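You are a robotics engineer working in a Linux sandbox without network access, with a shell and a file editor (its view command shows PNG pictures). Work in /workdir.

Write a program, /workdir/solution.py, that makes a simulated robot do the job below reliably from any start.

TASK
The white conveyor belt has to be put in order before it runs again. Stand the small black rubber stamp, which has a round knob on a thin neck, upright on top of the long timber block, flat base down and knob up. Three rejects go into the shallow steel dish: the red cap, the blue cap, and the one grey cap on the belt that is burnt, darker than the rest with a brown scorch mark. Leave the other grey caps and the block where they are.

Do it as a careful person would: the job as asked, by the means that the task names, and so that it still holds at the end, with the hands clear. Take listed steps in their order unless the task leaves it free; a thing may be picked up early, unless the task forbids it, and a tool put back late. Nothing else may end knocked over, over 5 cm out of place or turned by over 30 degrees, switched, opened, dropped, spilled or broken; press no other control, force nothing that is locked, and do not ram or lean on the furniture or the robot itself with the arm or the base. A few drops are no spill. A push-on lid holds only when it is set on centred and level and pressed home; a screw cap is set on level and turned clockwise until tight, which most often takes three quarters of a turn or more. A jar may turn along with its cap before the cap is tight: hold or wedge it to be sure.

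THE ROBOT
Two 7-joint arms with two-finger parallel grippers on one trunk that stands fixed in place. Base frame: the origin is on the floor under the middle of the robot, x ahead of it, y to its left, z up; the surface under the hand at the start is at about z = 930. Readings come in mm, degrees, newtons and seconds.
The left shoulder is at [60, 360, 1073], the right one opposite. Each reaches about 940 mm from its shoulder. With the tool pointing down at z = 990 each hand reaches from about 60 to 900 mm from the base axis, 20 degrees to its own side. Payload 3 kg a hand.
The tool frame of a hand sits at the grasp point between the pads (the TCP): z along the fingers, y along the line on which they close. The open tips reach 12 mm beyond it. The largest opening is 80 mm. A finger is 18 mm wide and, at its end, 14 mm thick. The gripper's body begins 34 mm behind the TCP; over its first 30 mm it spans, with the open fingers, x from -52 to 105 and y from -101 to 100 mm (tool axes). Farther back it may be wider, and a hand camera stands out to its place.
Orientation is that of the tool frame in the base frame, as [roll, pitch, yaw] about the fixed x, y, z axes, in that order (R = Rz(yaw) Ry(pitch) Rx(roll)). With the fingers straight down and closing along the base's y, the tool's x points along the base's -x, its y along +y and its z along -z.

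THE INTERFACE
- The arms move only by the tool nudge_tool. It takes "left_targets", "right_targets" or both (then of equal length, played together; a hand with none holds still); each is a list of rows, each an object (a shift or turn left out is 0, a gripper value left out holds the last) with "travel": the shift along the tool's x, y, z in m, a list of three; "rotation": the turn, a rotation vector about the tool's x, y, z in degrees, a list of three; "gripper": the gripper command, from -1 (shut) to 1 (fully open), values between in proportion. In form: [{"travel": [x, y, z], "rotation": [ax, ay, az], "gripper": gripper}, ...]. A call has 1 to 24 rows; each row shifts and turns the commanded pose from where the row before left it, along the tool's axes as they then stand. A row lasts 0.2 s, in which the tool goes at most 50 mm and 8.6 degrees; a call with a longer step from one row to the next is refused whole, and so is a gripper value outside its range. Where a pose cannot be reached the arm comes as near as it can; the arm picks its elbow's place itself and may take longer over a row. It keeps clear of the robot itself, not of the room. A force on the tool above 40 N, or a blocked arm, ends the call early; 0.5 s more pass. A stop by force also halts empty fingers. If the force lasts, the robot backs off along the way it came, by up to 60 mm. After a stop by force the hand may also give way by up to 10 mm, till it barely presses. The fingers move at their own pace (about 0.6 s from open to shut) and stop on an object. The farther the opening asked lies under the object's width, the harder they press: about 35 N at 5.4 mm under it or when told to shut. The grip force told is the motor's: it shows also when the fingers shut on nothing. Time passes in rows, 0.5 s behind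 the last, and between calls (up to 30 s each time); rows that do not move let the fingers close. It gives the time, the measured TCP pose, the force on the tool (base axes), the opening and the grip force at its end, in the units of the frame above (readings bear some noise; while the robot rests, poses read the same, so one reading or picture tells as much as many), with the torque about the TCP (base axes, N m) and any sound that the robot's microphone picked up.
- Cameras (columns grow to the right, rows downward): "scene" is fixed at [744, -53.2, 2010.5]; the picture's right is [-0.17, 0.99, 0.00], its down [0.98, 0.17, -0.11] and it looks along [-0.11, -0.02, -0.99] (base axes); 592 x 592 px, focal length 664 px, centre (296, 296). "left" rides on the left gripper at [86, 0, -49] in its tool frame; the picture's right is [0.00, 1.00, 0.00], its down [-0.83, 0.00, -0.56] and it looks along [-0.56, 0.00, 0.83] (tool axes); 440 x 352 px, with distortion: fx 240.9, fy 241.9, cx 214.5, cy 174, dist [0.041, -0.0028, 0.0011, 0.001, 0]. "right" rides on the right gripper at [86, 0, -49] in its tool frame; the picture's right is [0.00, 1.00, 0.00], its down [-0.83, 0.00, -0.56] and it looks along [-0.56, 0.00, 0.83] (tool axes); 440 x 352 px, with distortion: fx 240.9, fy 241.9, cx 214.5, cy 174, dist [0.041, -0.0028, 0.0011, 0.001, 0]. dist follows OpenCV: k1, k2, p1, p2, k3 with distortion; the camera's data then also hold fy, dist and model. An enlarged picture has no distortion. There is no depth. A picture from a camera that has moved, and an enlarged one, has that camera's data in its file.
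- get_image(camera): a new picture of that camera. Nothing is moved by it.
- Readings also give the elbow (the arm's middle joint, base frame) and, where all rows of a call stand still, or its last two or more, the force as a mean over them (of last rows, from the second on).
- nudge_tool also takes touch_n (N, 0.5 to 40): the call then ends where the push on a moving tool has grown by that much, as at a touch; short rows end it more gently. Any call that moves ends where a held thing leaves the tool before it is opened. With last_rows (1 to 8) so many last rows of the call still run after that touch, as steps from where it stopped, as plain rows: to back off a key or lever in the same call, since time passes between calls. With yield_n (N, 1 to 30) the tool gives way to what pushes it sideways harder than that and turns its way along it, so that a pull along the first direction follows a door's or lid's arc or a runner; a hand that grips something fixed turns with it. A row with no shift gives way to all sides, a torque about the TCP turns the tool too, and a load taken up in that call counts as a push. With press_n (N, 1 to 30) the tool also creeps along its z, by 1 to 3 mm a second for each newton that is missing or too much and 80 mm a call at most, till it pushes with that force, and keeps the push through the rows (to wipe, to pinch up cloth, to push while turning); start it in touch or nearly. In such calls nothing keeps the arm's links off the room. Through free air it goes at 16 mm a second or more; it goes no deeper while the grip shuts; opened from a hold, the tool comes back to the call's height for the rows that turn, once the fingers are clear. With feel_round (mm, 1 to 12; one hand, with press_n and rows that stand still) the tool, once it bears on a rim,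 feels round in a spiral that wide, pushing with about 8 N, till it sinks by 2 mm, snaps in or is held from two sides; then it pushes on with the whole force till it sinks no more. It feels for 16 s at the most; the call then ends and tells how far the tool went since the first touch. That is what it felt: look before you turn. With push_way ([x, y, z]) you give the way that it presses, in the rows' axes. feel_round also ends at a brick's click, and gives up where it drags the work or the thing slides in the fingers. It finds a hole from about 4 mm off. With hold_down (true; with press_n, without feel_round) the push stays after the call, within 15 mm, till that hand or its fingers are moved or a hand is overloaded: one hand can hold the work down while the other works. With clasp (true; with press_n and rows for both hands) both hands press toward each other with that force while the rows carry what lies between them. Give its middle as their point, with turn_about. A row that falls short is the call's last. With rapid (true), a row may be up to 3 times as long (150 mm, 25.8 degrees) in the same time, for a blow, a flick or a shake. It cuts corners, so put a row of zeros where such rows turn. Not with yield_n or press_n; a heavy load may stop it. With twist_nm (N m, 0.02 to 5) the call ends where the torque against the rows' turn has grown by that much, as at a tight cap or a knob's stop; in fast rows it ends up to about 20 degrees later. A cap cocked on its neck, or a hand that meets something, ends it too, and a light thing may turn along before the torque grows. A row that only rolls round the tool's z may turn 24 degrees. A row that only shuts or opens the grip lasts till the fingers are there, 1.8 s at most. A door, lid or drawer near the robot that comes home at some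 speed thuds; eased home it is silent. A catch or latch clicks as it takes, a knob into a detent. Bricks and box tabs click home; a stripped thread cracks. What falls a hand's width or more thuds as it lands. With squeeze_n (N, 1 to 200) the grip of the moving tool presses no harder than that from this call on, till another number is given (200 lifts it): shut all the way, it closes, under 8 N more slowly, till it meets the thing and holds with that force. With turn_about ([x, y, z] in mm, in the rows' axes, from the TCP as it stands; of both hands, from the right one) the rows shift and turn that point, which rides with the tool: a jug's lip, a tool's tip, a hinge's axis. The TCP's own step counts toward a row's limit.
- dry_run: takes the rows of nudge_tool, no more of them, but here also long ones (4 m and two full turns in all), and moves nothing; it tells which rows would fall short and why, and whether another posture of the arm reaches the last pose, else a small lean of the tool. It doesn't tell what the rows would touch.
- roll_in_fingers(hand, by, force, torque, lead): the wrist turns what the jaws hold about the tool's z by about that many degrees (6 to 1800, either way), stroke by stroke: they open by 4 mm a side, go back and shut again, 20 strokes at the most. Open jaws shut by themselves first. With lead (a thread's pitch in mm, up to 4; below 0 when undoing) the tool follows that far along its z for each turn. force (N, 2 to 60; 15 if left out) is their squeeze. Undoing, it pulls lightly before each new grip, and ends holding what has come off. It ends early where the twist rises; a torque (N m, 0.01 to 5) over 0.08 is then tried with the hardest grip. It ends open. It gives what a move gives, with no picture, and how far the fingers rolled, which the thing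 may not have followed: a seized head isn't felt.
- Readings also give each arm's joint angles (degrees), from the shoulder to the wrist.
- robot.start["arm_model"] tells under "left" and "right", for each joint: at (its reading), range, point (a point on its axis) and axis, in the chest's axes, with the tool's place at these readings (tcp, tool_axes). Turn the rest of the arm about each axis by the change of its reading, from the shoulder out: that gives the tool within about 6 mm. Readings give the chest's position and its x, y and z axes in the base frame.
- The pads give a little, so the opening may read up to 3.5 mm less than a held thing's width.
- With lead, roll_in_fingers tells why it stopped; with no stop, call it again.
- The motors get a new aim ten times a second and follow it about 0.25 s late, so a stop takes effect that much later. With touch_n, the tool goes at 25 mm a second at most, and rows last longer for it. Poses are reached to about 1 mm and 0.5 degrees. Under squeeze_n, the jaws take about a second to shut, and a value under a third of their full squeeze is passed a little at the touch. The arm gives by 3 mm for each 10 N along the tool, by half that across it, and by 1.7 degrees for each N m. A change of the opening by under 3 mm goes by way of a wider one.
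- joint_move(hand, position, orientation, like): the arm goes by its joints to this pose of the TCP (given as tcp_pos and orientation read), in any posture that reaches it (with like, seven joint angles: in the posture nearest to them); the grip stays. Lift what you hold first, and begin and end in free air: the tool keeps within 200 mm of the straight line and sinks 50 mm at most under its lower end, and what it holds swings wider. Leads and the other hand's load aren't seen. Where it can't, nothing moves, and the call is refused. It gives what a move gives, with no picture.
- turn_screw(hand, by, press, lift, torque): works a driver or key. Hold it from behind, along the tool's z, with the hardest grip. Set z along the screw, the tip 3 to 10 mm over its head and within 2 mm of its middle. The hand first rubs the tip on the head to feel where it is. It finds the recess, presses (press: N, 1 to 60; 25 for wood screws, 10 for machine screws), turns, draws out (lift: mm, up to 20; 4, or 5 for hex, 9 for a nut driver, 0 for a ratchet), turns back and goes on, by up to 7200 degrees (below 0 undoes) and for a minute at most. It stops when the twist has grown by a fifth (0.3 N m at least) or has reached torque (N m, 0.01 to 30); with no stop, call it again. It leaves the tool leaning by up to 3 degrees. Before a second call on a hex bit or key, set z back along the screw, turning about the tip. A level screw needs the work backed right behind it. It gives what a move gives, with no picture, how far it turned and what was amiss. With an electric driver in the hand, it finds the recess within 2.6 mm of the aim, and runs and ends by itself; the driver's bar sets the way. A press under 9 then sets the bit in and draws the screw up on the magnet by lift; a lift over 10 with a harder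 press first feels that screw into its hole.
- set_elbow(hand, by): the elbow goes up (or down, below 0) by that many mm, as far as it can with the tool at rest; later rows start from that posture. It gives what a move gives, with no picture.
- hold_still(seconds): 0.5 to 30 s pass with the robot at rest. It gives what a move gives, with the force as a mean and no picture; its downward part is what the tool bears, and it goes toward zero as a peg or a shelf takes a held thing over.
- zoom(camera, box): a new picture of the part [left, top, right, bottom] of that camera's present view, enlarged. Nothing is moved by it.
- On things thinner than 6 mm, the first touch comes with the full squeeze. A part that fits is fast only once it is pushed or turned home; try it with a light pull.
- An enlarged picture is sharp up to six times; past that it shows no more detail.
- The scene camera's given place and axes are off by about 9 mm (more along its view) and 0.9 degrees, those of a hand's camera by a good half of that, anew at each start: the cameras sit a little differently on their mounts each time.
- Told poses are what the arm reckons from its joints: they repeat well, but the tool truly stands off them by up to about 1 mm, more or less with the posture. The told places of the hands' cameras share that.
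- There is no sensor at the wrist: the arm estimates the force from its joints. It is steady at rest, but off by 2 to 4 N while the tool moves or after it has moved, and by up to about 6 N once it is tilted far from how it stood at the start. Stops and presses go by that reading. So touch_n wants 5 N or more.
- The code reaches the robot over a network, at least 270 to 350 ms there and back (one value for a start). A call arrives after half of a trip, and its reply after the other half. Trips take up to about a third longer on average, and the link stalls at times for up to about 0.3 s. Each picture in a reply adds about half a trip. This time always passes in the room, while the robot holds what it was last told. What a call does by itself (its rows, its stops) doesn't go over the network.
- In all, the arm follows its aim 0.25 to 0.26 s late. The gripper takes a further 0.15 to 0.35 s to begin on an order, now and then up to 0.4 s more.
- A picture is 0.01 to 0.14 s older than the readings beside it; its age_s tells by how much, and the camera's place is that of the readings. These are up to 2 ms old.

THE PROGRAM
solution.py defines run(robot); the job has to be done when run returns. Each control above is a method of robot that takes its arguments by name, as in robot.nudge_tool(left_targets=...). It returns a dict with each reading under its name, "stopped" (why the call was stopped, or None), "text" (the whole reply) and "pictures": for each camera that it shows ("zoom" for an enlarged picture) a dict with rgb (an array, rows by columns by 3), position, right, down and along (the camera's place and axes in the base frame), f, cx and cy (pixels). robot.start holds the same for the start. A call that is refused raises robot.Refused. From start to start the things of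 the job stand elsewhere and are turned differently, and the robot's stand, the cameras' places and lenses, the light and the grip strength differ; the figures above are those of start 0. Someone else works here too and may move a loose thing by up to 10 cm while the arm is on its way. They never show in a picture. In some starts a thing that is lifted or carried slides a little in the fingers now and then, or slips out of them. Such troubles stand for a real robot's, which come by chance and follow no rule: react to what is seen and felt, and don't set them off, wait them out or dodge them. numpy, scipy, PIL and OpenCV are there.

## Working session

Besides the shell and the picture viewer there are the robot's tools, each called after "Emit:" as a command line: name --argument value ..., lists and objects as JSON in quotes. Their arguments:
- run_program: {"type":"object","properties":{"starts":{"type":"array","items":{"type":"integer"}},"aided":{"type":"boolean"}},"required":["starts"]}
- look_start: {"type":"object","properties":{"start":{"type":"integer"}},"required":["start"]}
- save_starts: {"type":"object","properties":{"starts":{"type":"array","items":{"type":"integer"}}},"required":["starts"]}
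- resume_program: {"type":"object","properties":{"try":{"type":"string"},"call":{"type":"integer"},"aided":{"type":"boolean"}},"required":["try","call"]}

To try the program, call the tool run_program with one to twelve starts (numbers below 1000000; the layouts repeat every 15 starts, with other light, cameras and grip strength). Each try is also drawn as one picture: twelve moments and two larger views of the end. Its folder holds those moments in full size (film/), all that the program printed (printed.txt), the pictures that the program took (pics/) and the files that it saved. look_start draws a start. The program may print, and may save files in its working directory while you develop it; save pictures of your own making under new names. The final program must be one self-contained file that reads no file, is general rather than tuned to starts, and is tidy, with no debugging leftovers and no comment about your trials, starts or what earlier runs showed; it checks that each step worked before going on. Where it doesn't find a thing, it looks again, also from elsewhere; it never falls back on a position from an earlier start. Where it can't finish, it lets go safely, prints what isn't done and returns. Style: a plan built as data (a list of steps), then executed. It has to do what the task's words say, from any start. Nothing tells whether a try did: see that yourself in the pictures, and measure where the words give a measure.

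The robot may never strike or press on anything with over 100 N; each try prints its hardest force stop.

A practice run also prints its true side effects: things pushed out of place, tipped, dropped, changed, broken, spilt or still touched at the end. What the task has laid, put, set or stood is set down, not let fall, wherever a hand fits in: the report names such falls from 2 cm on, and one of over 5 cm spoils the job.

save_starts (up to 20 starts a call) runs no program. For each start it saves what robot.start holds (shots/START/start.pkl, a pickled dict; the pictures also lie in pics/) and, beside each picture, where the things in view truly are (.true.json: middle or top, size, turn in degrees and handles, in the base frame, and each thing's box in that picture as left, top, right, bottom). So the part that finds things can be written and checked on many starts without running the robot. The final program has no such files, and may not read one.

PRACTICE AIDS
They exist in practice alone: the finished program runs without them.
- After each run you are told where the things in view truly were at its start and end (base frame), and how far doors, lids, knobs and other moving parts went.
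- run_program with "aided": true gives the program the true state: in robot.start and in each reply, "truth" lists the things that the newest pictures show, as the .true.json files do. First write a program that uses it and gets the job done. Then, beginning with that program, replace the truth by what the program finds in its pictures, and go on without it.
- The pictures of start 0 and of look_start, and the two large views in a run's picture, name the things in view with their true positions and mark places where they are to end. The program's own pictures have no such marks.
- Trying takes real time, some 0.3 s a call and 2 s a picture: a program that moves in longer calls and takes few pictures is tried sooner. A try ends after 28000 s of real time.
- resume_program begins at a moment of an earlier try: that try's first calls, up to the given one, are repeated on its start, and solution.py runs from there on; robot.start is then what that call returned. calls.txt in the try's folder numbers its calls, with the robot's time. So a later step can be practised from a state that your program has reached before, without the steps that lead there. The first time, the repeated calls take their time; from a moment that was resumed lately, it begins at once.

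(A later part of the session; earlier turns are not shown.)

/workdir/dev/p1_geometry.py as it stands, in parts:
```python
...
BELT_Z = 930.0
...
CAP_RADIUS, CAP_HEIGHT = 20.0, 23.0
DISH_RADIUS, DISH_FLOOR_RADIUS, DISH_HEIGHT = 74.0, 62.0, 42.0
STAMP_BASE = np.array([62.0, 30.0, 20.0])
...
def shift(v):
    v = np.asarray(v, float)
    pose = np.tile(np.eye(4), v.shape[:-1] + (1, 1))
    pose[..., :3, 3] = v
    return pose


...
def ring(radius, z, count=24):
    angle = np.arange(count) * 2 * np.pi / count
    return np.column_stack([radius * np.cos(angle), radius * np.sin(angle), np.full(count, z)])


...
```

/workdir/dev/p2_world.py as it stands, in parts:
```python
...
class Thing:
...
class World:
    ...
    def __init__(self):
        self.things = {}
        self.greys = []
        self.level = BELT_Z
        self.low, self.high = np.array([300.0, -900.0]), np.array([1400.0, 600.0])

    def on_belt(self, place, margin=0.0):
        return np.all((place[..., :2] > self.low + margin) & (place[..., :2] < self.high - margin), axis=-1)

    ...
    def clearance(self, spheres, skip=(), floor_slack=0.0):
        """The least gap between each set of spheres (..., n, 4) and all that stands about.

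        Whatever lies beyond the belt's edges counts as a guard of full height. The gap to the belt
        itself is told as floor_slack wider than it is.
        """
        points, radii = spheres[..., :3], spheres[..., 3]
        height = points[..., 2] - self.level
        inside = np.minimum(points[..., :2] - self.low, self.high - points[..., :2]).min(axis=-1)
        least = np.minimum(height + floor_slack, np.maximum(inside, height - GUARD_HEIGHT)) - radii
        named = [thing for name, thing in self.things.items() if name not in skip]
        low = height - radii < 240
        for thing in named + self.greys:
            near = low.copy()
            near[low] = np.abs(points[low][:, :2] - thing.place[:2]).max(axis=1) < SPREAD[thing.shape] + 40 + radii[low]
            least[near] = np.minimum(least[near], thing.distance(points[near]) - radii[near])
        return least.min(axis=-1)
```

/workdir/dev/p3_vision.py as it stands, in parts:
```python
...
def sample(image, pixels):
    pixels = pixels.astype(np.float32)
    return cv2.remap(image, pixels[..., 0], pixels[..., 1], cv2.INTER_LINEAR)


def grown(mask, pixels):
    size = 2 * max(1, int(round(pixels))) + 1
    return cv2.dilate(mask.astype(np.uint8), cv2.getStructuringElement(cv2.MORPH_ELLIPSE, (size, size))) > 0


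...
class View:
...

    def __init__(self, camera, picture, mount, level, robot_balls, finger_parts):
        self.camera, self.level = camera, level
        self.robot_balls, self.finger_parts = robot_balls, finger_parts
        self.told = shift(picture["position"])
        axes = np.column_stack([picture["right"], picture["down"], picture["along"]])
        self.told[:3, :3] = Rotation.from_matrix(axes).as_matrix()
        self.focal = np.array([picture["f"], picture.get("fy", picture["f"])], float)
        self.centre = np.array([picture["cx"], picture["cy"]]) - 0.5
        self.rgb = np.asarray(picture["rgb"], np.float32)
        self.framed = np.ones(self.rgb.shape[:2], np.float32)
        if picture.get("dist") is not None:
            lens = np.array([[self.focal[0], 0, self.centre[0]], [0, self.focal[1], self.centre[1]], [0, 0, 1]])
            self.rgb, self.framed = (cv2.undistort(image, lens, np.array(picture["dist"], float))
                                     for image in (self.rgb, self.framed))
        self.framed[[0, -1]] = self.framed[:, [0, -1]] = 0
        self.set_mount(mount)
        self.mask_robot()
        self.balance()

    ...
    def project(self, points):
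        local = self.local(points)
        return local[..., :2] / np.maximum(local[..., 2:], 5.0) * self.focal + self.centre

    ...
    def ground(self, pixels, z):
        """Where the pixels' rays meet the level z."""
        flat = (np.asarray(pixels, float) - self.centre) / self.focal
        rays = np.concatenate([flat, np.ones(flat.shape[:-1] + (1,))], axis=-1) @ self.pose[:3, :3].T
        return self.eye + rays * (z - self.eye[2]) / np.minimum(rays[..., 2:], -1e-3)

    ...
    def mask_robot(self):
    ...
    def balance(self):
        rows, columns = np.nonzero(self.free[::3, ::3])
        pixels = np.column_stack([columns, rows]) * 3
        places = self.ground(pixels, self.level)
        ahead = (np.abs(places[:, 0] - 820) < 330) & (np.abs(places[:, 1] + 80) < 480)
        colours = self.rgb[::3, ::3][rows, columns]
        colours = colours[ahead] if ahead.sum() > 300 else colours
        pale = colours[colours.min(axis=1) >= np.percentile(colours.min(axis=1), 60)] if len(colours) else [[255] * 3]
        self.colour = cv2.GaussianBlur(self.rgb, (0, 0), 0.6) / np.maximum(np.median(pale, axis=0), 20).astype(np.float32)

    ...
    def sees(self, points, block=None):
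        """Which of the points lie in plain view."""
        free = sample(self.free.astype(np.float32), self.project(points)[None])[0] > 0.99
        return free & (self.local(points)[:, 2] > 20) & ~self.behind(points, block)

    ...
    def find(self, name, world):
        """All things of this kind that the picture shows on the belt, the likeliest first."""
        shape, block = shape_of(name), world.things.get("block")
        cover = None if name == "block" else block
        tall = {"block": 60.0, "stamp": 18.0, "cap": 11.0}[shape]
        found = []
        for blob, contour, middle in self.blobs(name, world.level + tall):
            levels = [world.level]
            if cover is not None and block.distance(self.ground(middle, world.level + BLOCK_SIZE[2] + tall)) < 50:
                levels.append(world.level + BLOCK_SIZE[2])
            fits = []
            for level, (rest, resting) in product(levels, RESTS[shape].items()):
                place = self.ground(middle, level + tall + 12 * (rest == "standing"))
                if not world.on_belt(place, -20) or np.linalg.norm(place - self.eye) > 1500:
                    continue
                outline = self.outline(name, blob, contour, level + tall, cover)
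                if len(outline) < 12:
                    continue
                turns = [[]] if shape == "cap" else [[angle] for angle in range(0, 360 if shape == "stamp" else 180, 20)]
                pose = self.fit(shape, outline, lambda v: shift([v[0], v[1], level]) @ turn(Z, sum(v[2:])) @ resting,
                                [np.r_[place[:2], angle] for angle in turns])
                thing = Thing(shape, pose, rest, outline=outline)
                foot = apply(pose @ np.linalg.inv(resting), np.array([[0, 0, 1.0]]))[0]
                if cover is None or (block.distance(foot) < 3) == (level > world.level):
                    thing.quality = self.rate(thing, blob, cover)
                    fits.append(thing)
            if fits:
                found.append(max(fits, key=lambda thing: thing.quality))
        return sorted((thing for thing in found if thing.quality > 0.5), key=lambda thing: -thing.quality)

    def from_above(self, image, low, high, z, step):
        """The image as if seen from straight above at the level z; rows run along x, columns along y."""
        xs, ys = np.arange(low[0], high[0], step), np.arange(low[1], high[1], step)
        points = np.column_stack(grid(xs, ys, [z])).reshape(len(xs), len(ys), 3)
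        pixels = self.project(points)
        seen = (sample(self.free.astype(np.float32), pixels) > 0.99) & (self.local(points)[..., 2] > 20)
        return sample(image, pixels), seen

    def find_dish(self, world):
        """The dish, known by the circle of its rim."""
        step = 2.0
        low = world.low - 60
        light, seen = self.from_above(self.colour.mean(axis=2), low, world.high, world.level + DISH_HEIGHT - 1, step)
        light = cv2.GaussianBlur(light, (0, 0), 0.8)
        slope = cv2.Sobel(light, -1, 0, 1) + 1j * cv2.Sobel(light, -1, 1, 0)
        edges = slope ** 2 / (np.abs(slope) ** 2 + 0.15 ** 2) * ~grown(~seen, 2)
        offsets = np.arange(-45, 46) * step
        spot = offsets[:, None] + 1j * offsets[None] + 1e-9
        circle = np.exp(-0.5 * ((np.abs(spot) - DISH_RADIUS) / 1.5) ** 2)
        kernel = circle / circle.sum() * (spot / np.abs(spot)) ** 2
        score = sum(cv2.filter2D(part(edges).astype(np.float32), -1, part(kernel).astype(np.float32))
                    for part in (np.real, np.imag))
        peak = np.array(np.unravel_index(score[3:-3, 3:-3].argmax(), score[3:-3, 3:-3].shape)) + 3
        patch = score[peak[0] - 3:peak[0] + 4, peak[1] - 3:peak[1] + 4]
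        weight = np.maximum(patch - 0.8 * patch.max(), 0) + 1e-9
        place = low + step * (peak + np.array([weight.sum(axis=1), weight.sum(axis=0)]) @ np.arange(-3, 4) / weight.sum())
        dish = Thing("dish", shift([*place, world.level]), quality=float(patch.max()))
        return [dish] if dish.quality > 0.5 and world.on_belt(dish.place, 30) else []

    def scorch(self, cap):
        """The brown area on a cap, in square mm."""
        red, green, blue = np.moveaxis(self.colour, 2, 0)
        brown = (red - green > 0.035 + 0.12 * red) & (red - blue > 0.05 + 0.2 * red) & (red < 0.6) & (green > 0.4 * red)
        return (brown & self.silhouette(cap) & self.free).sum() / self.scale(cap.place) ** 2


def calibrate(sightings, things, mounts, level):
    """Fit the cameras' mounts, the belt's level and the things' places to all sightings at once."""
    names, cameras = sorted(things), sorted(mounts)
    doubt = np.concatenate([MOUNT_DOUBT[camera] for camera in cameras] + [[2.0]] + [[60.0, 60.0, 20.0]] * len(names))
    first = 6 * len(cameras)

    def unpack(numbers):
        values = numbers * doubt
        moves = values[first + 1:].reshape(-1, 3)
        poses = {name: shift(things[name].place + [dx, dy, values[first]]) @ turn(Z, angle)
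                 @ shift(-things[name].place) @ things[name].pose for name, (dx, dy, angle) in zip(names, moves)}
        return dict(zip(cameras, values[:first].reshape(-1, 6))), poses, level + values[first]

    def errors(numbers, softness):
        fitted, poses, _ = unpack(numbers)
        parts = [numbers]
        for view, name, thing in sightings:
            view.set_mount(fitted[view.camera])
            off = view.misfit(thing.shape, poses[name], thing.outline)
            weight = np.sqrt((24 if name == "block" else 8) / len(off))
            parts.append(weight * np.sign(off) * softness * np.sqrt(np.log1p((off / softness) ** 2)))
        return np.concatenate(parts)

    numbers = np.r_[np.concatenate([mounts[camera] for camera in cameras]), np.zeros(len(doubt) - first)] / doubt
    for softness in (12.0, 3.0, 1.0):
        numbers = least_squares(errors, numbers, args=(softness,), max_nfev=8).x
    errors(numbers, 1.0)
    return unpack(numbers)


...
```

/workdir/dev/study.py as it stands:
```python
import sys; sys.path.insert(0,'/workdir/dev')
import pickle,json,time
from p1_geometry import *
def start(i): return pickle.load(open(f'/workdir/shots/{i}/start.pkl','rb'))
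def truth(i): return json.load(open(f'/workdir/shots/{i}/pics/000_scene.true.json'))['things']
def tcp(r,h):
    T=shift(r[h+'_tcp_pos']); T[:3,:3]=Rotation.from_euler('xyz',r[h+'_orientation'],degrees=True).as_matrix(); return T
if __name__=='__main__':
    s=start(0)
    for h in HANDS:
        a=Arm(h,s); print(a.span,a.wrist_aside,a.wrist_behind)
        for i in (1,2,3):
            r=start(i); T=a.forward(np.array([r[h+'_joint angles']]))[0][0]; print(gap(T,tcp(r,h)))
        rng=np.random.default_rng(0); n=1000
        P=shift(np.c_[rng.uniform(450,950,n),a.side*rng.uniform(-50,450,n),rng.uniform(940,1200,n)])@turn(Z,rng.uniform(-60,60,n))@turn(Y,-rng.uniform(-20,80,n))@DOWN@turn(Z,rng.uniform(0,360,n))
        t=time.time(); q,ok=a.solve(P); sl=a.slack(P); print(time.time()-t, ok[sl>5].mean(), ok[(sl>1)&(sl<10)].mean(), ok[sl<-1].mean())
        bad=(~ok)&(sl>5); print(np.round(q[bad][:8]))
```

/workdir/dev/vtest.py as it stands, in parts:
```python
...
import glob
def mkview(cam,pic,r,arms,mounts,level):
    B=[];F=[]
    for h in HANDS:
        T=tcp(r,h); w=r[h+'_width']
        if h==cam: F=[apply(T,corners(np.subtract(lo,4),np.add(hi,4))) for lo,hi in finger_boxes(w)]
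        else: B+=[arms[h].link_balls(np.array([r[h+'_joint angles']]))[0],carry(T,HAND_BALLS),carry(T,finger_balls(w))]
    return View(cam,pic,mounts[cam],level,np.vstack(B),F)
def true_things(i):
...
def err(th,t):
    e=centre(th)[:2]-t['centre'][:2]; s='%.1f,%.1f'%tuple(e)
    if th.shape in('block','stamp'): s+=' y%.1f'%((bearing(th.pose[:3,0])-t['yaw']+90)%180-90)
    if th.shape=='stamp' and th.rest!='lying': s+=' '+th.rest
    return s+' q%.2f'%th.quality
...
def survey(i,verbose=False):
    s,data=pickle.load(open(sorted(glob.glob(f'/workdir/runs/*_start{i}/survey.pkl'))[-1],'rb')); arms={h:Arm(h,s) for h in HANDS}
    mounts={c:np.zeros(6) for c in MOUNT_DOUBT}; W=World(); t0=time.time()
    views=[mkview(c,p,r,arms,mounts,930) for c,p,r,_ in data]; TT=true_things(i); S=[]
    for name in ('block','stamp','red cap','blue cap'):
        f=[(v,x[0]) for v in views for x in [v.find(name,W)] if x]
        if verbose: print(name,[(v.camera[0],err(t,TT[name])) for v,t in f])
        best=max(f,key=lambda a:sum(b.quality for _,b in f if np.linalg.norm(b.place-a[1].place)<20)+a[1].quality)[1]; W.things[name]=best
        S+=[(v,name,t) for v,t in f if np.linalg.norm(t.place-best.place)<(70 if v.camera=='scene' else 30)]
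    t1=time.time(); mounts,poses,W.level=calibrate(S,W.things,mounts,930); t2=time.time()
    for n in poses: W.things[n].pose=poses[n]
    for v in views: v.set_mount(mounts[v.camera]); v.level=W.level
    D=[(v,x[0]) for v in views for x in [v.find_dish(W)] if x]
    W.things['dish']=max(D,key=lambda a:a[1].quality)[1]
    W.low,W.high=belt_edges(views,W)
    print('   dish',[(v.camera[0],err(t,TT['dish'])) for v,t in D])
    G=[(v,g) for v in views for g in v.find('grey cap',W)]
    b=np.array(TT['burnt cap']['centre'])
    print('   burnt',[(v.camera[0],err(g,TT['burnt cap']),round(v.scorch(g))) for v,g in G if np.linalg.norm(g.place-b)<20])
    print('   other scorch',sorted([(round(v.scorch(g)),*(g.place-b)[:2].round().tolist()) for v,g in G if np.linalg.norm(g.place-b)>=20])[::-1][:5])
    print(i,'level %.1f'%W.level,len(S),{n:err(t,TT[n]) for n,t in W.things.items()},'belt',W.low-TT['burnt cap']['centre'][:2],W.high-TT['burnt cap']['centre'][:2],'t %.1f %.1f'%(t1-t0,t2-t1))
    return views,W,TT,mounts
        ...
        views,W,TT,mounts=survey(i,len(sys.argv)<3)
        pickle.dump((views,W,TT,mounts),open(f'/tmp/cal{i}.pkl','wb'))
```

View /tmp/lay.png

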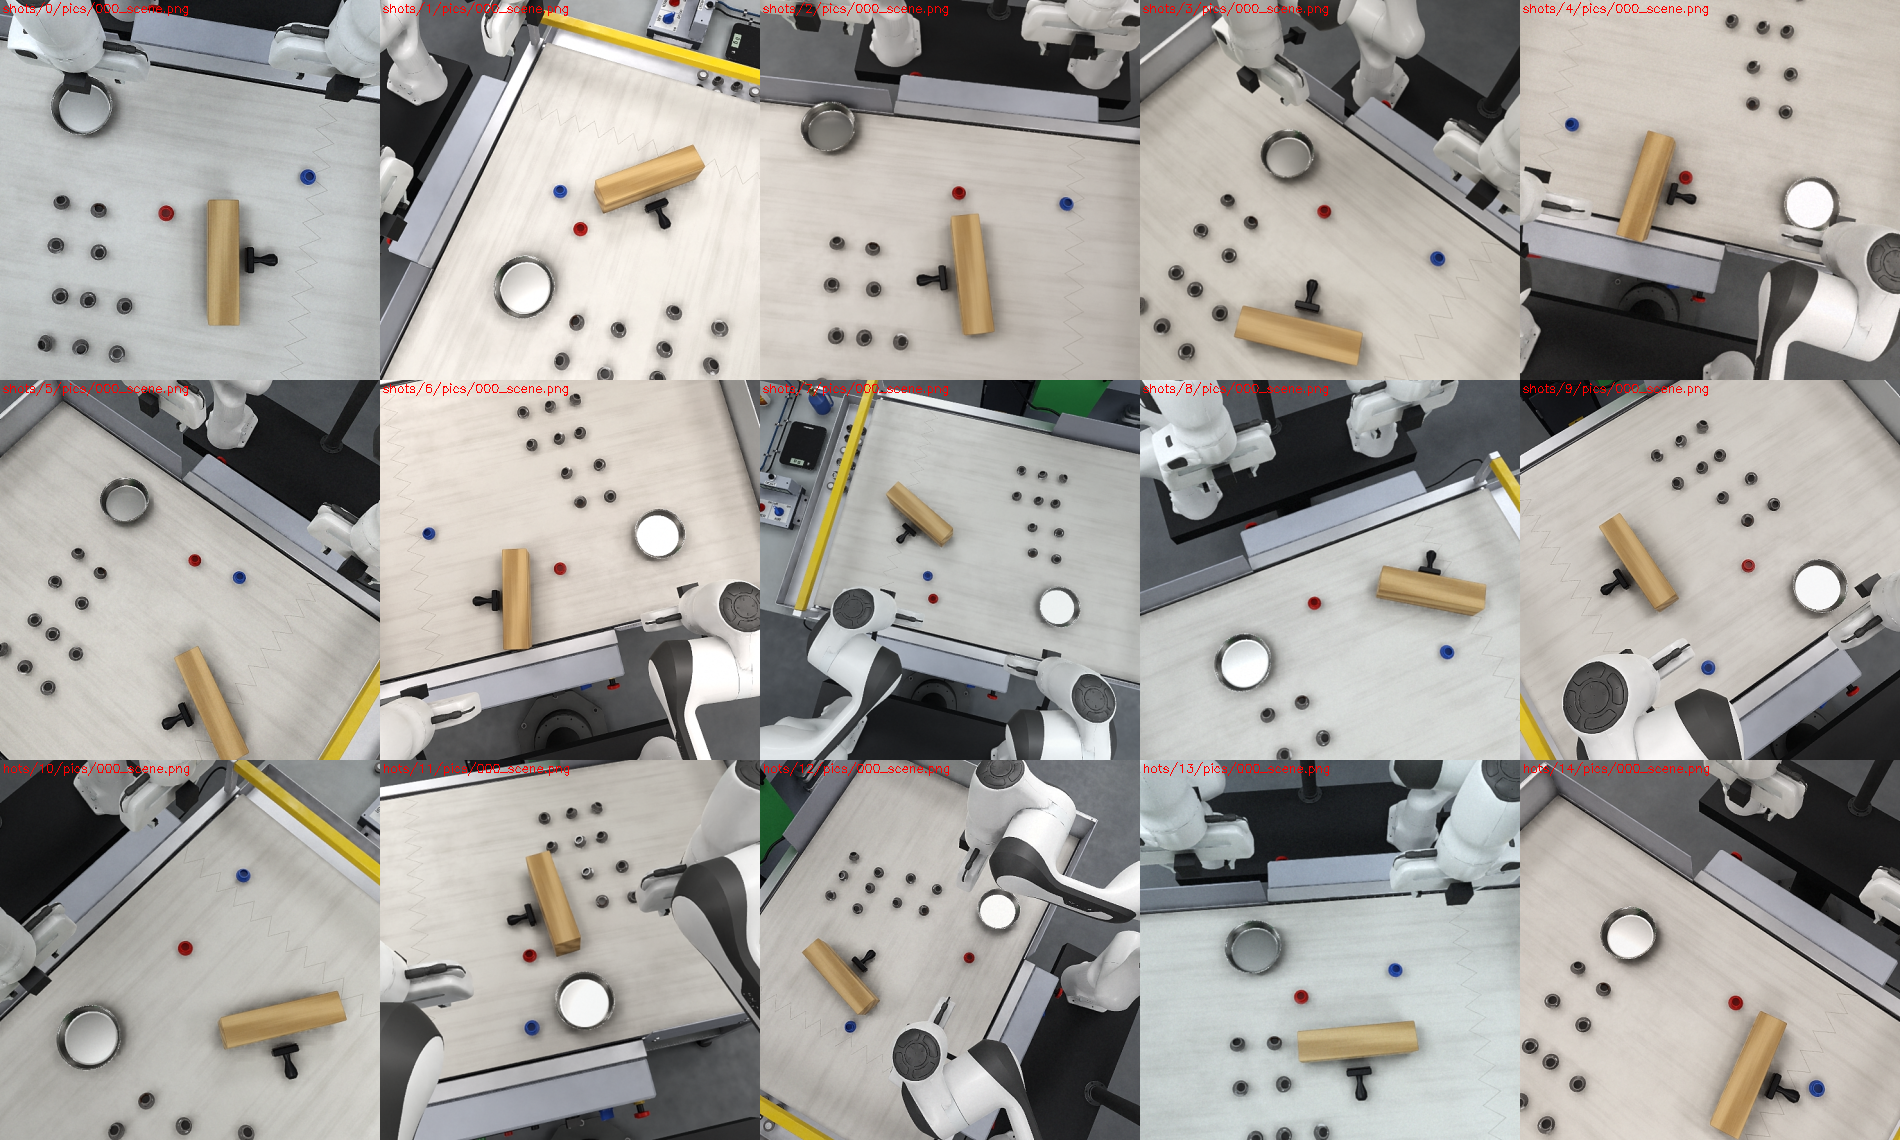

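```bash
cd /workdir/dev; python3 - <<'EOF'
import re
s=open('p2_world.py').read()
s=s.replace("        self.level = BELT_Z\n","").replace("points[..., 2] - self.level","points[..., 2] - BELT_Z")
open('p2_world.py','w').write(s)
s=open('p3_vision.py').read()
s=s.replace("def __init__(self, camera, picture, mount, level, robot_balls, finger_parts):\n        self.camera, self.level = camera, level\n","def __init__(self, camera, picture, mount, robot_balls, finger_parts):\n        self.camera = camera\n")
s=s.replace("self.ground(pixels, self.level)","self.ground(pixels, BELT_Z)").replace("world.level","BELT_Z")
s=s.replace('''def calibrate(sightings, things, mounts, level):
    """Fit the cameras' mounts, the belt's level and the things' places to all sightings at once."""''','''def calibrate(sightings, things, mounts):
    """Fit the cameras' mounts and the things' places to all sightings at once."""''')
s=s.replace("for camera in cameras] + [[2.0]] + [[60.0","for camera in cameras] + [[60.0").replace("values[first + 1:]","values[first:]").replace("[dx, dy, values[first]]","[dx, dy, 0]")
s=s.replace("poses, level + values[first]","poses").replace("fitted, poses, _ = unpack","fitted, poses = unpack")
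open('p3_vision.py','w').write(s)
s=open('vtest.py').read()
s=s.replace("def mkview(cam,pic,r,arms,mounts,level)","def mkview(cam,pic,r,arms,mounts)").replace("mounts[cam],level,","mounts[cam],").replace("arms,mounts,930)","arms,mounts)").replace("mounts,poses,W.level=calibrate(S,W.things,mounts,930)","mounts,poses=calibrate(S,W.things,mounts)").replace("; v.level=W.level","; v.mask_robot()").replace("'level %.1f'%W.level,","")
open('vtest.py','w').write(s)
EOF
grep -n "level" p3_vision.py p2_world.py | head -30; (python3 vtest.py 0 1 2 3 > /tmp/a.txt &  python3 vtest.py 4 5 6 7 > /tmp/b.txt; wait); cat /tmp/a.txt /tmp/b.txt | grep -v "other scorch" | cut -c1-420
```

```text
p3_vision.py:69:        """Where the pixels' rays meet the level z."""
p3_vision.py:133:        """Patches of the right colour and size, each with its place at the level z."""
p3_vision.py:193:            levels = [BELT_Z]
p3_vision.py:195:                levels.append(BELT_Z + BLOCK_SIZE[2])
p3_vision.py:197:            for level, (rest, resting) in product(levels, RESTS[shape].items()):
p3_vision.py:198:                place = self.ground(middle, level + tall + 12 * (rest == "standing"))
p3_vision.py:201:                outline = self.outline(name, blob, contour, level + tall, cover)
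p3_vision.py:205:                pose = self.fit(shape, outline, lambda v: shift([v[0], v[1], level]) @ turn(Z, sum(v[2:])) @ resting,
p3_vision.py:209:                if cover is None or (block.distance(foot) < 3) == (level > BELT_Z):
p3_vision.py:217:        """The image as if seen from straight above at the level z; rows run along x, columns along y."""
p2_world.py:25:# The ways in which a shape can rest on a level surface.
   dish [('s', '-3.4,-3.1 q0.81')]
   burnt [('s', '0.4,-1.8 q1.00', 23), ('l', '-2.9,3.9 q0.75', 0), ('l', '0.5,5.0 q0.84', 0), ('r', '-0.9,3.7 q0.84', 0), ('r', '-1.4,1.4 q0.82', 0), ('r', '0.5,-0.5 q1.00', 38), ('r', '1.4,3.2 q0.55', 0)]
0 29 {'block': '-0.3,0.8 y0.5 q0.99', 'stamp': '-0.5,0.7 y0.5 q0.80', 'red cap': '-0.6,0.2 q1.00', 'blue cap': '-1.1,1.1 q1.00', 'dish': '-3.4,-3.1 q0.81'} belt [-394. -717.] [785. 786.] t 8.0 8.8
   dish [('s', '-1.7,-3.7 q0.84'), ('l', '-20.1,36.4 q0.53'), ('l', '1.8,0.4 q0.80'), ('r', '-1.2,0.0 q0.80'), ('r', '-1.6,-0.6 q0.76'), ('r', '0.7,-0.2 q0.83'), ('r', '-3.0,-2.8 q0.58')]
   burnt [('s', '1.9,-2.9 q0.97', 25), ('l', '1.4,2.0 q0.85', 0), ('l', '3.5,0.1 q0.75', 0), ('r', '-3.2,3.5 q0.53', 0), ('r', '-4.9,0.5 q0.97', 0), ('r', '1.5,-1.6 q0.77', 0), ('r', '1.1,0.2 q0.99', 0)]
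1 28 {'block': '2.1,-0.5 y0.4 q0.98', 'stamp': '1.2,-0.4 y0.4 q0.80', 'red cap': '1.0,-1.4 q0.98', 'blue cap': '0.9,-1.1 q1.00', 'dish': '-1.7,-3.7 q0.84'} belt [-391. -767.] [635. 841.] t 11.5 5.0
   dish [('s', '14.0,19.4 q0.62')]
   burnt [('s', '1.4,-1.7 q0.86', 22), ('l', '0.7,2.3 q0.79', 0), ('r', '-3.2,4.4 q0.82', 0), ('r', '1.5,-1.1 q0.89', 4), ('r', '1.9,-0.1 q0.92', 0)]
2 28 {'block': '0.0,0.3 y-0.3 q1.00', 'stamp': '0.2,1.0 y-0.3 q0.81', 'red cap': '-0.5,-0.1 q1.00', 'blue cap': '-1.5,-0.4 q1.00', 'dish': '14.0,19.4 q0.62'} belt [-392. -717.] [685. 792.] t 8.6 6.9
   dish [('s', '-0.1,-0.8 q0.80'), ('r', '-6.3,26.7 q0.58')]
   burnt [('s', '2.1,-1.9 q0.89', 3), ('l', '-1.6,1.2 q0.72', 0), ('l', '2.1,2.4 q0.85', 0), ('l', '4.0,3.4 q0.82', 6), ('r', '0.4,1.5 q0.89', 0), ('r', '0.6,-0.5 q0.84', 0), ('r', '1.9,-2.1 q0.99', 24), ('r', '3.0,0.7 q0.70', 0)]
3 29 {'block': '0.8,-0.6 y0.2 q1.00', 'stamp': '0.5,-0.3 y0.1 q0.95', 'red cap': '-0.2,-1.5 q1.00', 'blue cap': '-0.7,-0.7 q0.99', 'dish': '-0.1,-0.8 q0.80'} belt [-391. -531.] [785. 789.] t 8.2 7.6
   dish [('s', '-4.2,16.2 q0.72')]
   burnt [('s', '3.4,-1.7 q0.92', 0), ('l', '-0.4,2.2 q0.95', 0), ('l', '1.8,0.6 q0.78', 11), ('r', '-0.2,3.3 q0.53', 0), ('r', '-0.9,0.1 q0.88', 0), ('r', '4.2,-1.3 q0.83', 0), ('r', '3.4,-0.6 q0.96', 0)]
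4 27 {'block': '0.7,0.1 y-0.5 q0.92', 'stamp': '0.2,1.5 y-0.2 q0.69', 'red cap': '0.5,-0.1 q1.00', 'blue cap': '1.6,0.4 q0.95', 'dish': '-4.2,16.2 q0.72'} belt [-391. -497.] [635. 772.] t 10.4 7.3
   dish [('s', '-1.5,1.3 q0.79'), ('r', '-2.0,1.2 q0.69')]
   burnt [('s', '0.1,-0.9 q0.98', 7), ('l', '-5.6,5.5 q0.87', 0), ('l', '-0.5,3.4 q0.93', 0), ('r', '-3.4,5.5 q0.79', 0), ('r', '-3.9,3.0 q0.86', 0), ('r', '-0.1,-0.3 q0.92', 0), ('r', '0.7,0.9 q0.85', 0)]
5 28 {'block': '1.3,0.4 y-0.4 q0.99', 'stamp': '0.3,0.5 y-0.5 q0.87', 'red cap': '-0.9,0.8 q1.00', 'blue cap': '-0.6,1.2 q1.00', 'dish': '-1.5,1.3 q0.79'} belt [-392. -525.] [685. 789.] t 7.2 5.0
   dish [('s', '-0.9,-3.0 q0.83')]
   burnt [('s', '1.2,-2.4 q0.87', 0), ('l', '0.0,2.8 q0.85', 0), ('r', '-2.7,2.8 q0.75', 0), ('r', '2.5,-3.4 q0.81', 0), ('r', '1.8,-2.9 q0.90', 0)]
6 27 {'block': '-0.3,-0.3 y-0.3 q0.99', 'stamp': '-0.2,-0.5 y-0.4 q0.63', 'red cap': '-0.2,-1.3 q1.00', 'blue cap': '2.2,1.2 q1.00', 'dish': '-0.9,-3.0 q0.83'} belt [-393. -534.] [531. 789.] t 12.6 5.7
   dish [('s', '-1.0,-1.3 q0.75'), ('r', '-1.7,0.9 q0.74')]
   burnt [('s', '0.1,-0.6 q0.98', 0), ('l', '-0.8,3.4 q0.96', 0), ('l', '0.9,1.3 q0.79', 0), ('r', '-3.2,3.2 q0.54', 0), ('r', '-2.5,0.5 q0.96', 0), ('r', '2.3,-2.6 q0.72', 0), ('r', '1.0,-1.5 q0.99', 0)]
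7 26 {'block': '-0.5,1.6 y-0.3 q0.71', 'stamp': '-0.5,0.7 y-0.5 q0.52', 'red cap': '-1.9,0.9 q1.00', 'blue cap': '-1.5,1.3 q0.98', 'dish': '-1.0,-1.3 q0.75'} belt [-394. -767.] [524. 802.] t 9.8 4.0
```

```bash
cd /workdir/dev; cat > /tmp/d.py <<'EOF'
import sys; sys.path.insert(0,'/workdir/dev')
from vtest import *
tiles=[]
for i in range(8):
    views,W,TT,m=pickle.load(open(f'/tmp/cal{i}.pkl','rb'))
    c=np.array(TT['dish']['centre'][:2]); row=[]
    for v in views:
        im,seen=v.from_above(v.colour,c-110,c+110,971,1.0)
        if seen[40:180,40:180].mean()<0.5: continue
        im=np.clip(im[:,:,::-1]*220,0,255).astype(np.uint8).copy(); im[~seen]//=3
        for a in range(0,360,30): cv2.circle(im,(int(110+74*np.cos(a/57.3)),int(110+74*np.sin(a/57.3))),1,(0,0,255),-1)
        cv2.putText(im,f'{i}{v.camera[0]}',(2,14),0,0.5,(0,0,255),1); tiles.append(im)
while len(tiles)%7: tiles.append(tiles[0]*0)
cv2.imwrite('/tmp/d.png',np.vstack([np.hstack(tiles[k:k+7]) for k in range(0,len(tiles),7)]))
EOF
python3 /tmp/d.py
```

```text
(no output)
```

View /tmp/d.png

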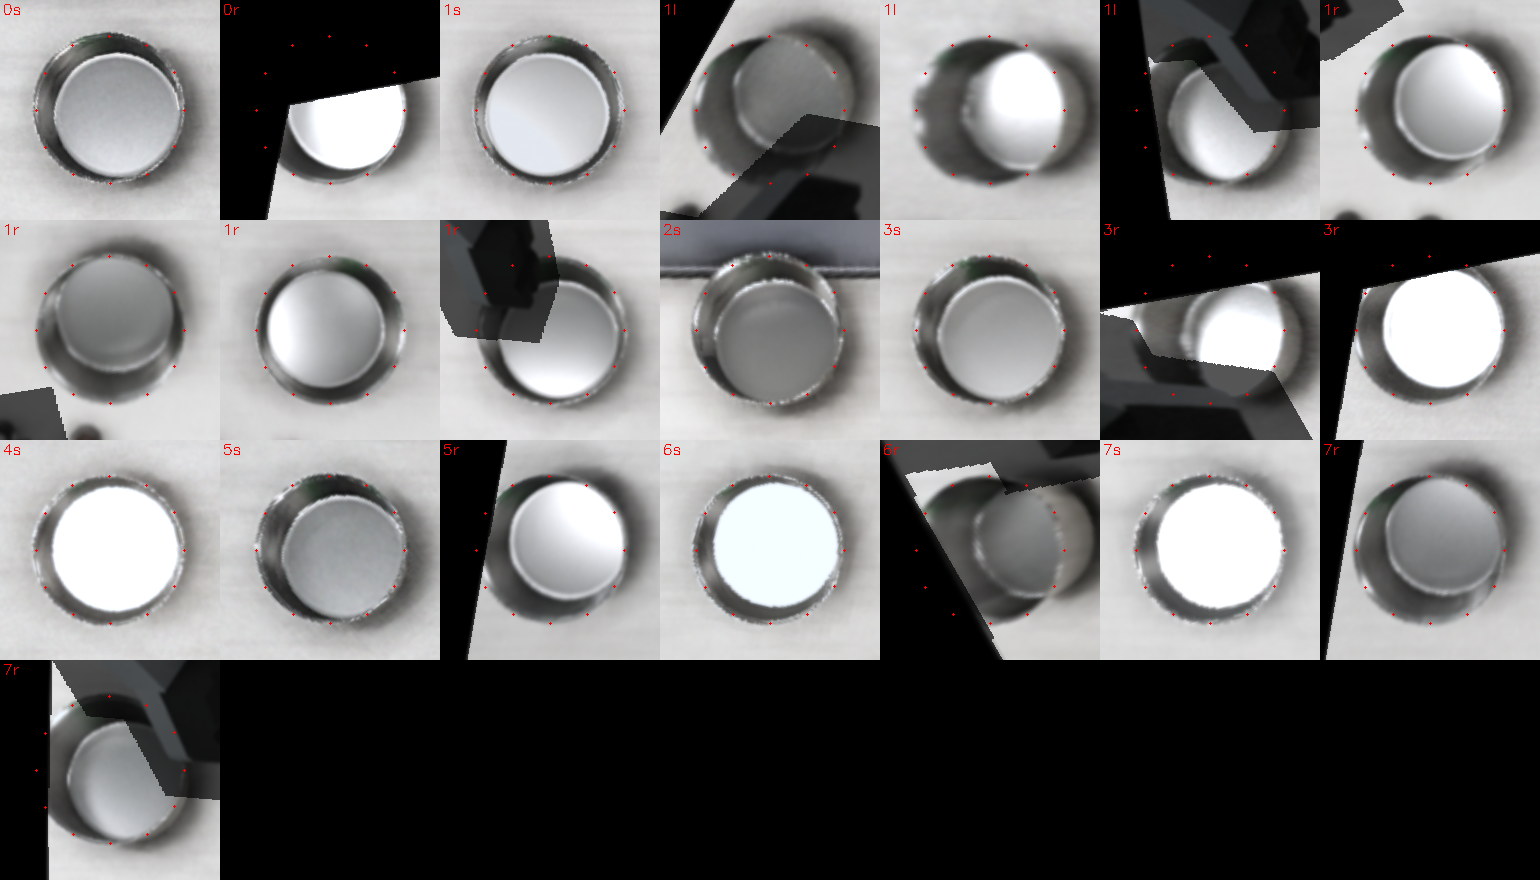

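```bash
cd /workdir/dev; python3 - <<'EOF'
s=open('p3_vision.py').read()
a=s.index("    def find_dish"); b=s.index("    def scorch")
s=s[:a]+'''    def circle_scores(self, low, high, z, radius, step):
        """For each centre, how much of a circle at the level z is darker inside than outside, from -1 to 1."""
        light, seen = self.from_above(self.colour.mean(axis=2), low, high, z, step)
        light = cv2.GaussianBlur(light, (0, 0), 0.8)
        slope = cv2.Sobel(light, -1, 0, 1) + 1j * cv2.Sobel(light, -1, 1, 0)
        edges = slope / np.sqrt(np.abs(slope) ** 2 + 0.25 ** 2) * ~grown(~seen, 2)
        offsets = np.arange(-45, 46) * step
        spot = offsets[:, None] + 1j * offsets[None] + 1e-9
        circle = np.exp(-0.5 * ((np.abs(spot) - radius) / 1.5) ** 2)
        kernel = circle / circle.sum() * spot / np.abs(spot)
        return sum(cv2.filter2D(part(edges).astype(np.float32), -1, part(kernel).astype(np.float32))
                   for part in (np.real, np.imag))

    def find_dish(self, world, step=2.0):
        """The dish, known by the dark wall between the circles of its rim and its floor."""
        low = world.low - 60
        score = (self.circle_scores(low, world.high, BELT_Z + DISH_HEIGHT - 1, DISH_RADIUS, step)
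                 - self.circle_scores(low, world.high, BELT_Z + 2, DISH_FLOOR_RADIUS, step)) / 2
        peak = np.array(np.unravel_index(score[3:-3, 3:-3].argmax(), score[3:-3, 3:-3].shape)) + 3
        patch = score[peak[0] - 3:peak[0] + 4, peak[1] - 3:peak[1] + 4]
        weight = np.maximum(patch - 0.9 * patch.max(), 0) + 1e-9
        place = low + step * (peak + np.array([weight.sum(axis=1), weight.sum(axis=0)]) @ np.arange(-3, 4) / weight.sum())
        dish = Thing("dish", shift([*place, BELT_Z]), quality=float(patch.max()))
        return [dish] if dish.quality > 0.0 and world.on_belt(dish.place, 30) else []

'''+s[b:]
open('p3_vision.py','w').write(s)
EOF
cat > /tmp/d.py <<'EOF'
import sys; sys.path.insert(0,'/workdir/dev')
from vtest import *
for i in range(8):
    views,W,TT,m=pickle.load(open(f'/tmp/cal{i}.pkl','rb'))
    print(i,[(v.camera[0],err(t,TT['dish'])) for v in views for t in v.find_dish(W)])
EOF
python3 /tmp/d.py
```

```text
0 [('s', '-7.7,-6.4 q0.51'), ('l', '299.5,403.8 q0.16'), ('l', '212.9,483.9 q0.21'), ('l', '221.9,506.5 q0.18'), ('l', '363.8,514.9 q0.22'), ('r', '240.1,398.3 q0.20'), ('r', '0.9,-8.3 q0.30'), ('r', '399.0,146.8 q0.17'), ('r', '404.2,155.7 q0.22')]
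1 [('s', '-2.3,-2.3 q0.82'), ('l', '23.8,135.3 q0.17'), ('l', '2.9,-5.8 q0.32'), ('l', '3.8,-10.6 q0.52'), ('l', '-3.9,-16.6 q0.31'), ('r', '4.1,-11.1 q0.52'), ('r', '8.0,-0.8 q0.39'), ('r', '1.6,1.6 q0.75'), ('r', '-2.9,2.2 q0.38')]
2 [('s', '-11.7,-12.8 q0.22'), ('l', '343.8,426.4 q0.16'), ('l', '153.6,453.2 q0.15'), ('l', '280.7,513.7 q0.17'), ('l', '458.2,310.9 q0.17'), ('r', '342.6,249.3 q0.18'), ('r', '300.1,308.8 q0.22'), ('r', '308.0,306.7 q0.21'), ('r', '474.5,241.6 q0.21')]
3 [('s', '-6.5,-8.2 q0.51'), ('l', '199.5,352.6 q0.21'), ('l', '200.3,364.3 q0.24'), ('l', '198.7,363.3 q0.20'), ('l', '366.4,125.7 q0.16'), ('r', '199.5,357.0 q0.22'), ('r', '2.8,3.7 q0.41'), ('r', '281.3,244.3 q0.22'), ('r', '365.2,47.7 q0.22')]
4 [('s', '0.4,-3.2 q0.64'), ('l', '8.2,430.9 q0.17'), ('l', '-88.7,533.7 q0.23'), ('l', '-85.9,542.6 q0.21'), ('l', '397.1,284.4 q0.19'), ('r', '39.1,410.5 q0.19'), ('r', '10.3,-9.6 q0.25'), ('r', '17.5,324.8 q0.19'), ('r', '21.8,330.2 q0.20')]
5 [('s', '-7.6,-5.9 q0.55'), ('l', '346.8,798.6 q0.18'), ('l', '184.9,535.0 q0.17'), ('l', '10.6,140.9 q0.20'), ('l', '379.7,449.9 q0.19'), ('r', '240.9,101.6 q0.16'), ('r', '2.5,-8.6 q0.47'), ('r', '1.3,9.0 q0.14'), ('r', '364.9,447.3 q0.23')]
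6 [('s', '0.3,-4.5 q0.64'), ('l', '27.6,954.3 q0.15'), ('l', '-144.1,577.8 q0.24'), ('l', '-10.4,559.0 q0.21'), ('l', '-3.7,547.4 q0.26'), ('r', '8.9,-23.4 q0.32'), ('r', '8.9,-6.7 q0.23'), ('r', '-173.4,361.8 q0.18'), ('r', '201.1,162.9 q0.17')]
7 [('s', '-0.4,-3.2 q0.60'), ('l', '83.7,566.8 q0.25'), ('l', '-147.0,461.1 q0.19'), ('l', '111.6,85.0 q0.24'), ('l', '341.5,200.3 q0.19'), ('r', '4.6,-11.9 q0.25'), ('r', '6.8,-11.3 q0.42'), ('r', '-3.8,9.1 q0.22'), ('r', '-7.7,-14.0 q0.33')]
```

```bash
cat > /tmp/d.py <<'EOF'
import sys; sys.path.insert(0,'/workdir/dev')
from vtest import *
R=np.arange(52,82,1.0); Zs=np.arange(-2,48,2.0); acc=np.zeros((len(Zs),len(R))); n=0
for i in range(8):
    views,W,TT,m=pickle.load(open(f'/tmp/cal{i}.pkl','rb'))
    c=np.array([*TT['dish']['centre'][:2],930])
    for v in views:
        if v.sees(ring(74,41)+c).mean()<0.8: continue
        n+=1; L=v.colour.mean(2)
        for a,z in enumerate(Zs):
            for b,r in enumerate(R):
                o=sample(L,v.project(ring(r+1.5,z,90)+c)[None])[0]-sample(L,v.project(ring(r-1.5,z,90)+c)[None])[0]
                acc[a,b]+=(o/np.sqrt(o*o+0.1**2)).mean()
np.set_printoptions(linewidth=250); print(n); print('  ',R.astype(int))
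for z,row in zip(Zs,acc): print('%2d'%z,np.round(row/n*10).astype(int))
EOF
python3 /tmp/d.py
```

```text
14
   [52 53 54 55 56 57 58 59 60 61 62 63 64 65 66 67 68 69 70 71 72 73 74 75 76 77 78 79 80 81]
-2 [-2 -2 -2 -2 -2 -3 -3 -3 -3 -3 -2 -2 -2 -2 -1 -1  0  0  0  0  0  1  1  1  2  2  3  3  3  3]
 0 [-2 -2 -2 -2 -2 -3 -3 -3 -3 -3 -3 -2 -2 -2 -2 -1 -1  0  0  0  0  1  1  2  2  3  3  3  3  4]
 2 [-2 -2 -2 -2 -2 -3 -3 -3 -3 -3 -3 -3 -3 -2 -2 -2 -1 -1 -1  0  0  1  2  2  3  3  3  3  4  4]
 4 [-1 -2 -2 -2 -2 -2 -3 -3 -3 -3 -3 -3 -3 -3 -3 -2 -2 -1 -1  0  1  1  2  3  3  3  3  4  4  4]
 6 [-1 -1 -2 -2 -2 -2 -2 -2 -3 -3 -3 -4 -4 -4 -4 -3 -2 -1 -1  0  1  2  2  3  3  3  4  4  4  4]
 8 [-1 -1 -1 -2 -2 -2 -2 -2 -2 -3 -4 -5 -5 -5 -4 -4 -2 -1  0  1  2  2  3  3  3  3  4  4  4  4]
10 [-1 -1 -1 -1 -1 -1 -1 -2 -2 -4 -5 -6 -6 -6 -5 -4 -2 -1  1  1  2  2  3  3  3  4  4  4  4  4]
12 [-1 -1 -1 -1 -1 -1 -1 -2 -3 -4 -6 -7 -7 -7 -5 -4 -2  0  1  2  2  2  3  3  3  4  4  4  4  4]
14 [-1  0  0  0  0  0 -1 -2 -3 -5 -6 -7 -7 -7 -5 -3 -1  0  1  2  2  2  3  3  4  4  4  4  4  4]
16 [ 0  0  0  0  0  0 -1 -2 -4 -5 -7 -8 -7 -6 -5 -3 -1  1  1  2  2  2  3  3  4  4  4  4  4  4]
18 [ 0  0  0  0  0 -1 -1 -3 -4 -6 -7 -7 -7 -6 -4 -2  0  1  1  1  2  2  3  3  4  4  4  4  4  4]
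20 [ 0  0  0  0  0 -1 -2 -3 -5 -6 -7 -7 -6 -5 -4 -2  0  0  1  1  1  2  3  3  4  4  4  4  5  5]
22 [ 0  0  0 -1 -1 -1 -2 -3 -4 -5 -6 -6 -6 -4 -3 -2 -1  0  1  1  1  2  3  3  4  4  4  4  5  5]
24 [-1 -1 -1 -1 -1 -1 -2 -3 -4 -5 -6 -6 -5 -4 -3 -2 -1  0  0  1  1  2  3  3  4  4  4  5  5  5]
26 [-1 -1 -1 -1 -1 -2 -2 -3 -4 -5 -5 -5 -4 -3 -3 -2 -1  0  0  1  1  2  2  3  4  4  5  5  4  4]
28 [-1  0  0 -1 -1 -2 -2 -3 -4 -4 -4 -4 -4 -3 -3 -2 -1  0  1  1  1  2  2  3  4  4  5  4  4  4]
30 [ 0  0  0 -1 -1 -2 -3 -3 -3 -4 -3 -3 -3 -3 -3 -2 -1  0  1  1  1  2  3  3  4  4  4  4  4  4]
32 [ 0  0  0 -1 -1 -2 -3 -3 -3 -3 -3 -3 -3 -3 -2 -2 -1  0  1  1  1  2  3  4  4  4  4  4  4  3]
34 [ 0  0  0 -1 -2 -2 -3 -3 -3 -3 -2 -2 -2 -2 -2 -2 -1  0  1  2  2  2  3  3  4  4  4  4  3  3]
36 [ 0  0 -1 -1 -2 -2 -2 -2 -2 -2 -2 -2 -2 -2 -2 -1 -1  0  1  2  2  3  3  3  3  3  3  3  3  2]
38 [ 0  0 -1 -1 -2 -2 -2 -2 -2 -2 -2 -2 -1 -1 -1 -1  0  1  2  3  3  3  3  3  3  3  3  3  2  2]
40 [ 0 -1 -1 -1 -2 -2 -2 -2 -2 -2 -1 -1 -1 -1 -1  0  0  1  2  3  3  3  3  3  3  2  2  2  1  1]
42 [-1 -1 -1 -2 -2 -2 -2 -2 -1 -1 -1 -1 -1 -1  0  0  1  2  2  3  3  3  3  3  2  2  1  1  1  1]
44 [-1 -1 -1 -2 -2 -2 -1 -1 -1 -1 -1 -1  0  0  0  1  1  2  3  3  4  3  3  2  2  1  0  0  0  1]
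46 [-1 -1 -1 -1 -1 -1 -1 -1 -1 -1  0  0  0  0  1  1  2  2  3  3  4  3  3  2  1  0  0  0  0  1]
```

```bash
cd /workdir/dev; python3 - <<'EOF'
s=open('p1_geometry.py').read()
s=s.replace("DISH_RADIUS, DISH_FLOOR_RADIUS, DISH_HEIGHT = 74.0, 62.0, 42.0","DISH_RADIUS, DISH_HEIGHT = 74.0, 42.0\nDISH_FLOOR_RADIUS, DISH_FLOOR_HEIGHT = 63.5, 15.0")
open('p1_geometry.py','w').write(s)
s=open('p3_vision.py').read()
s=s.replace("BELT_Z + 2, DISH_FLOOR_RADIUS","BELT_Z + DISH_FLOOR_HEIGHT, DISH_FLOOR_RADIUS")
open('p3_vision.py','w').write(s)
EOF
cat > /tmp/d.py <<'EOF'
import sys; sys.path.insert(0,'/workdir/dev')
from vtest import *
for i in range(8):
    views,W,TT,m=pickle.load(open(f'/tmp/cal{i}.pkl','rb'))
    print(i,[(v.camera[0],err(t,TT['dish'])) for v in views for t in v.find_dish(W) if t.quality>0.25])
EOF
python3 /tmp/d.py; cd /workdir; python3 - <<'EOF'
import pickle,cv2,numpy as np
s,d=pickle.load(open('runs/009_start5/side.pkl','rb'))
ims=[cv2.resize(np.asarray(p['rgb'])[:,:,::-1],(550,440)) for h,p,r in d]
cv2.imwrite('/tmp/d.png',np.hstack(ims))
EOF
```

```text
0 [('s', '-3.1,-2.0 q0.63'), ('r', '-1.1,2.4 q0.27')]
1 [('s', '-0.7,-3.0 q0.88'), ('l', '2.2,-2.7 q0.40'), ('l', '2.1,-0.4 q0.56'), ('l', '0.2,-2.5 q0.26'), ('r', '-0.9,2.1 q0.61'), ('r', '-0.9,0.4 q0.60'), ('r', '0.6,0.1 q0.86'), ('r', '-0.6,1.2 q0.47')]
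2 [('s', '-1.6,-2.7 q0.28')]
3 [('s', '-0.9,-1.3 q0.59'), ('r', '-0.2,1.6 q0.44')]
4 [('s', '0.1,-1.9 q0.69')]
5 [('s', '-2.2,1.4 q0.59'), ('r', '-2.0,2.6 q0.56')]
6 [('s', '-1.4,-1.7 q0.67'), ('r', '-0.6,-1.4 q0.44'), ('r', '1.4,-4.2 q0.28')]
7 [('s', '-1.6,1.0 q0.64'), ('r', '-0.2,-0.7 q0.28'), ('r', '-0.0,-1.2 q0.59'), ('r', '-1.9,-1.0 q0.31')]
```

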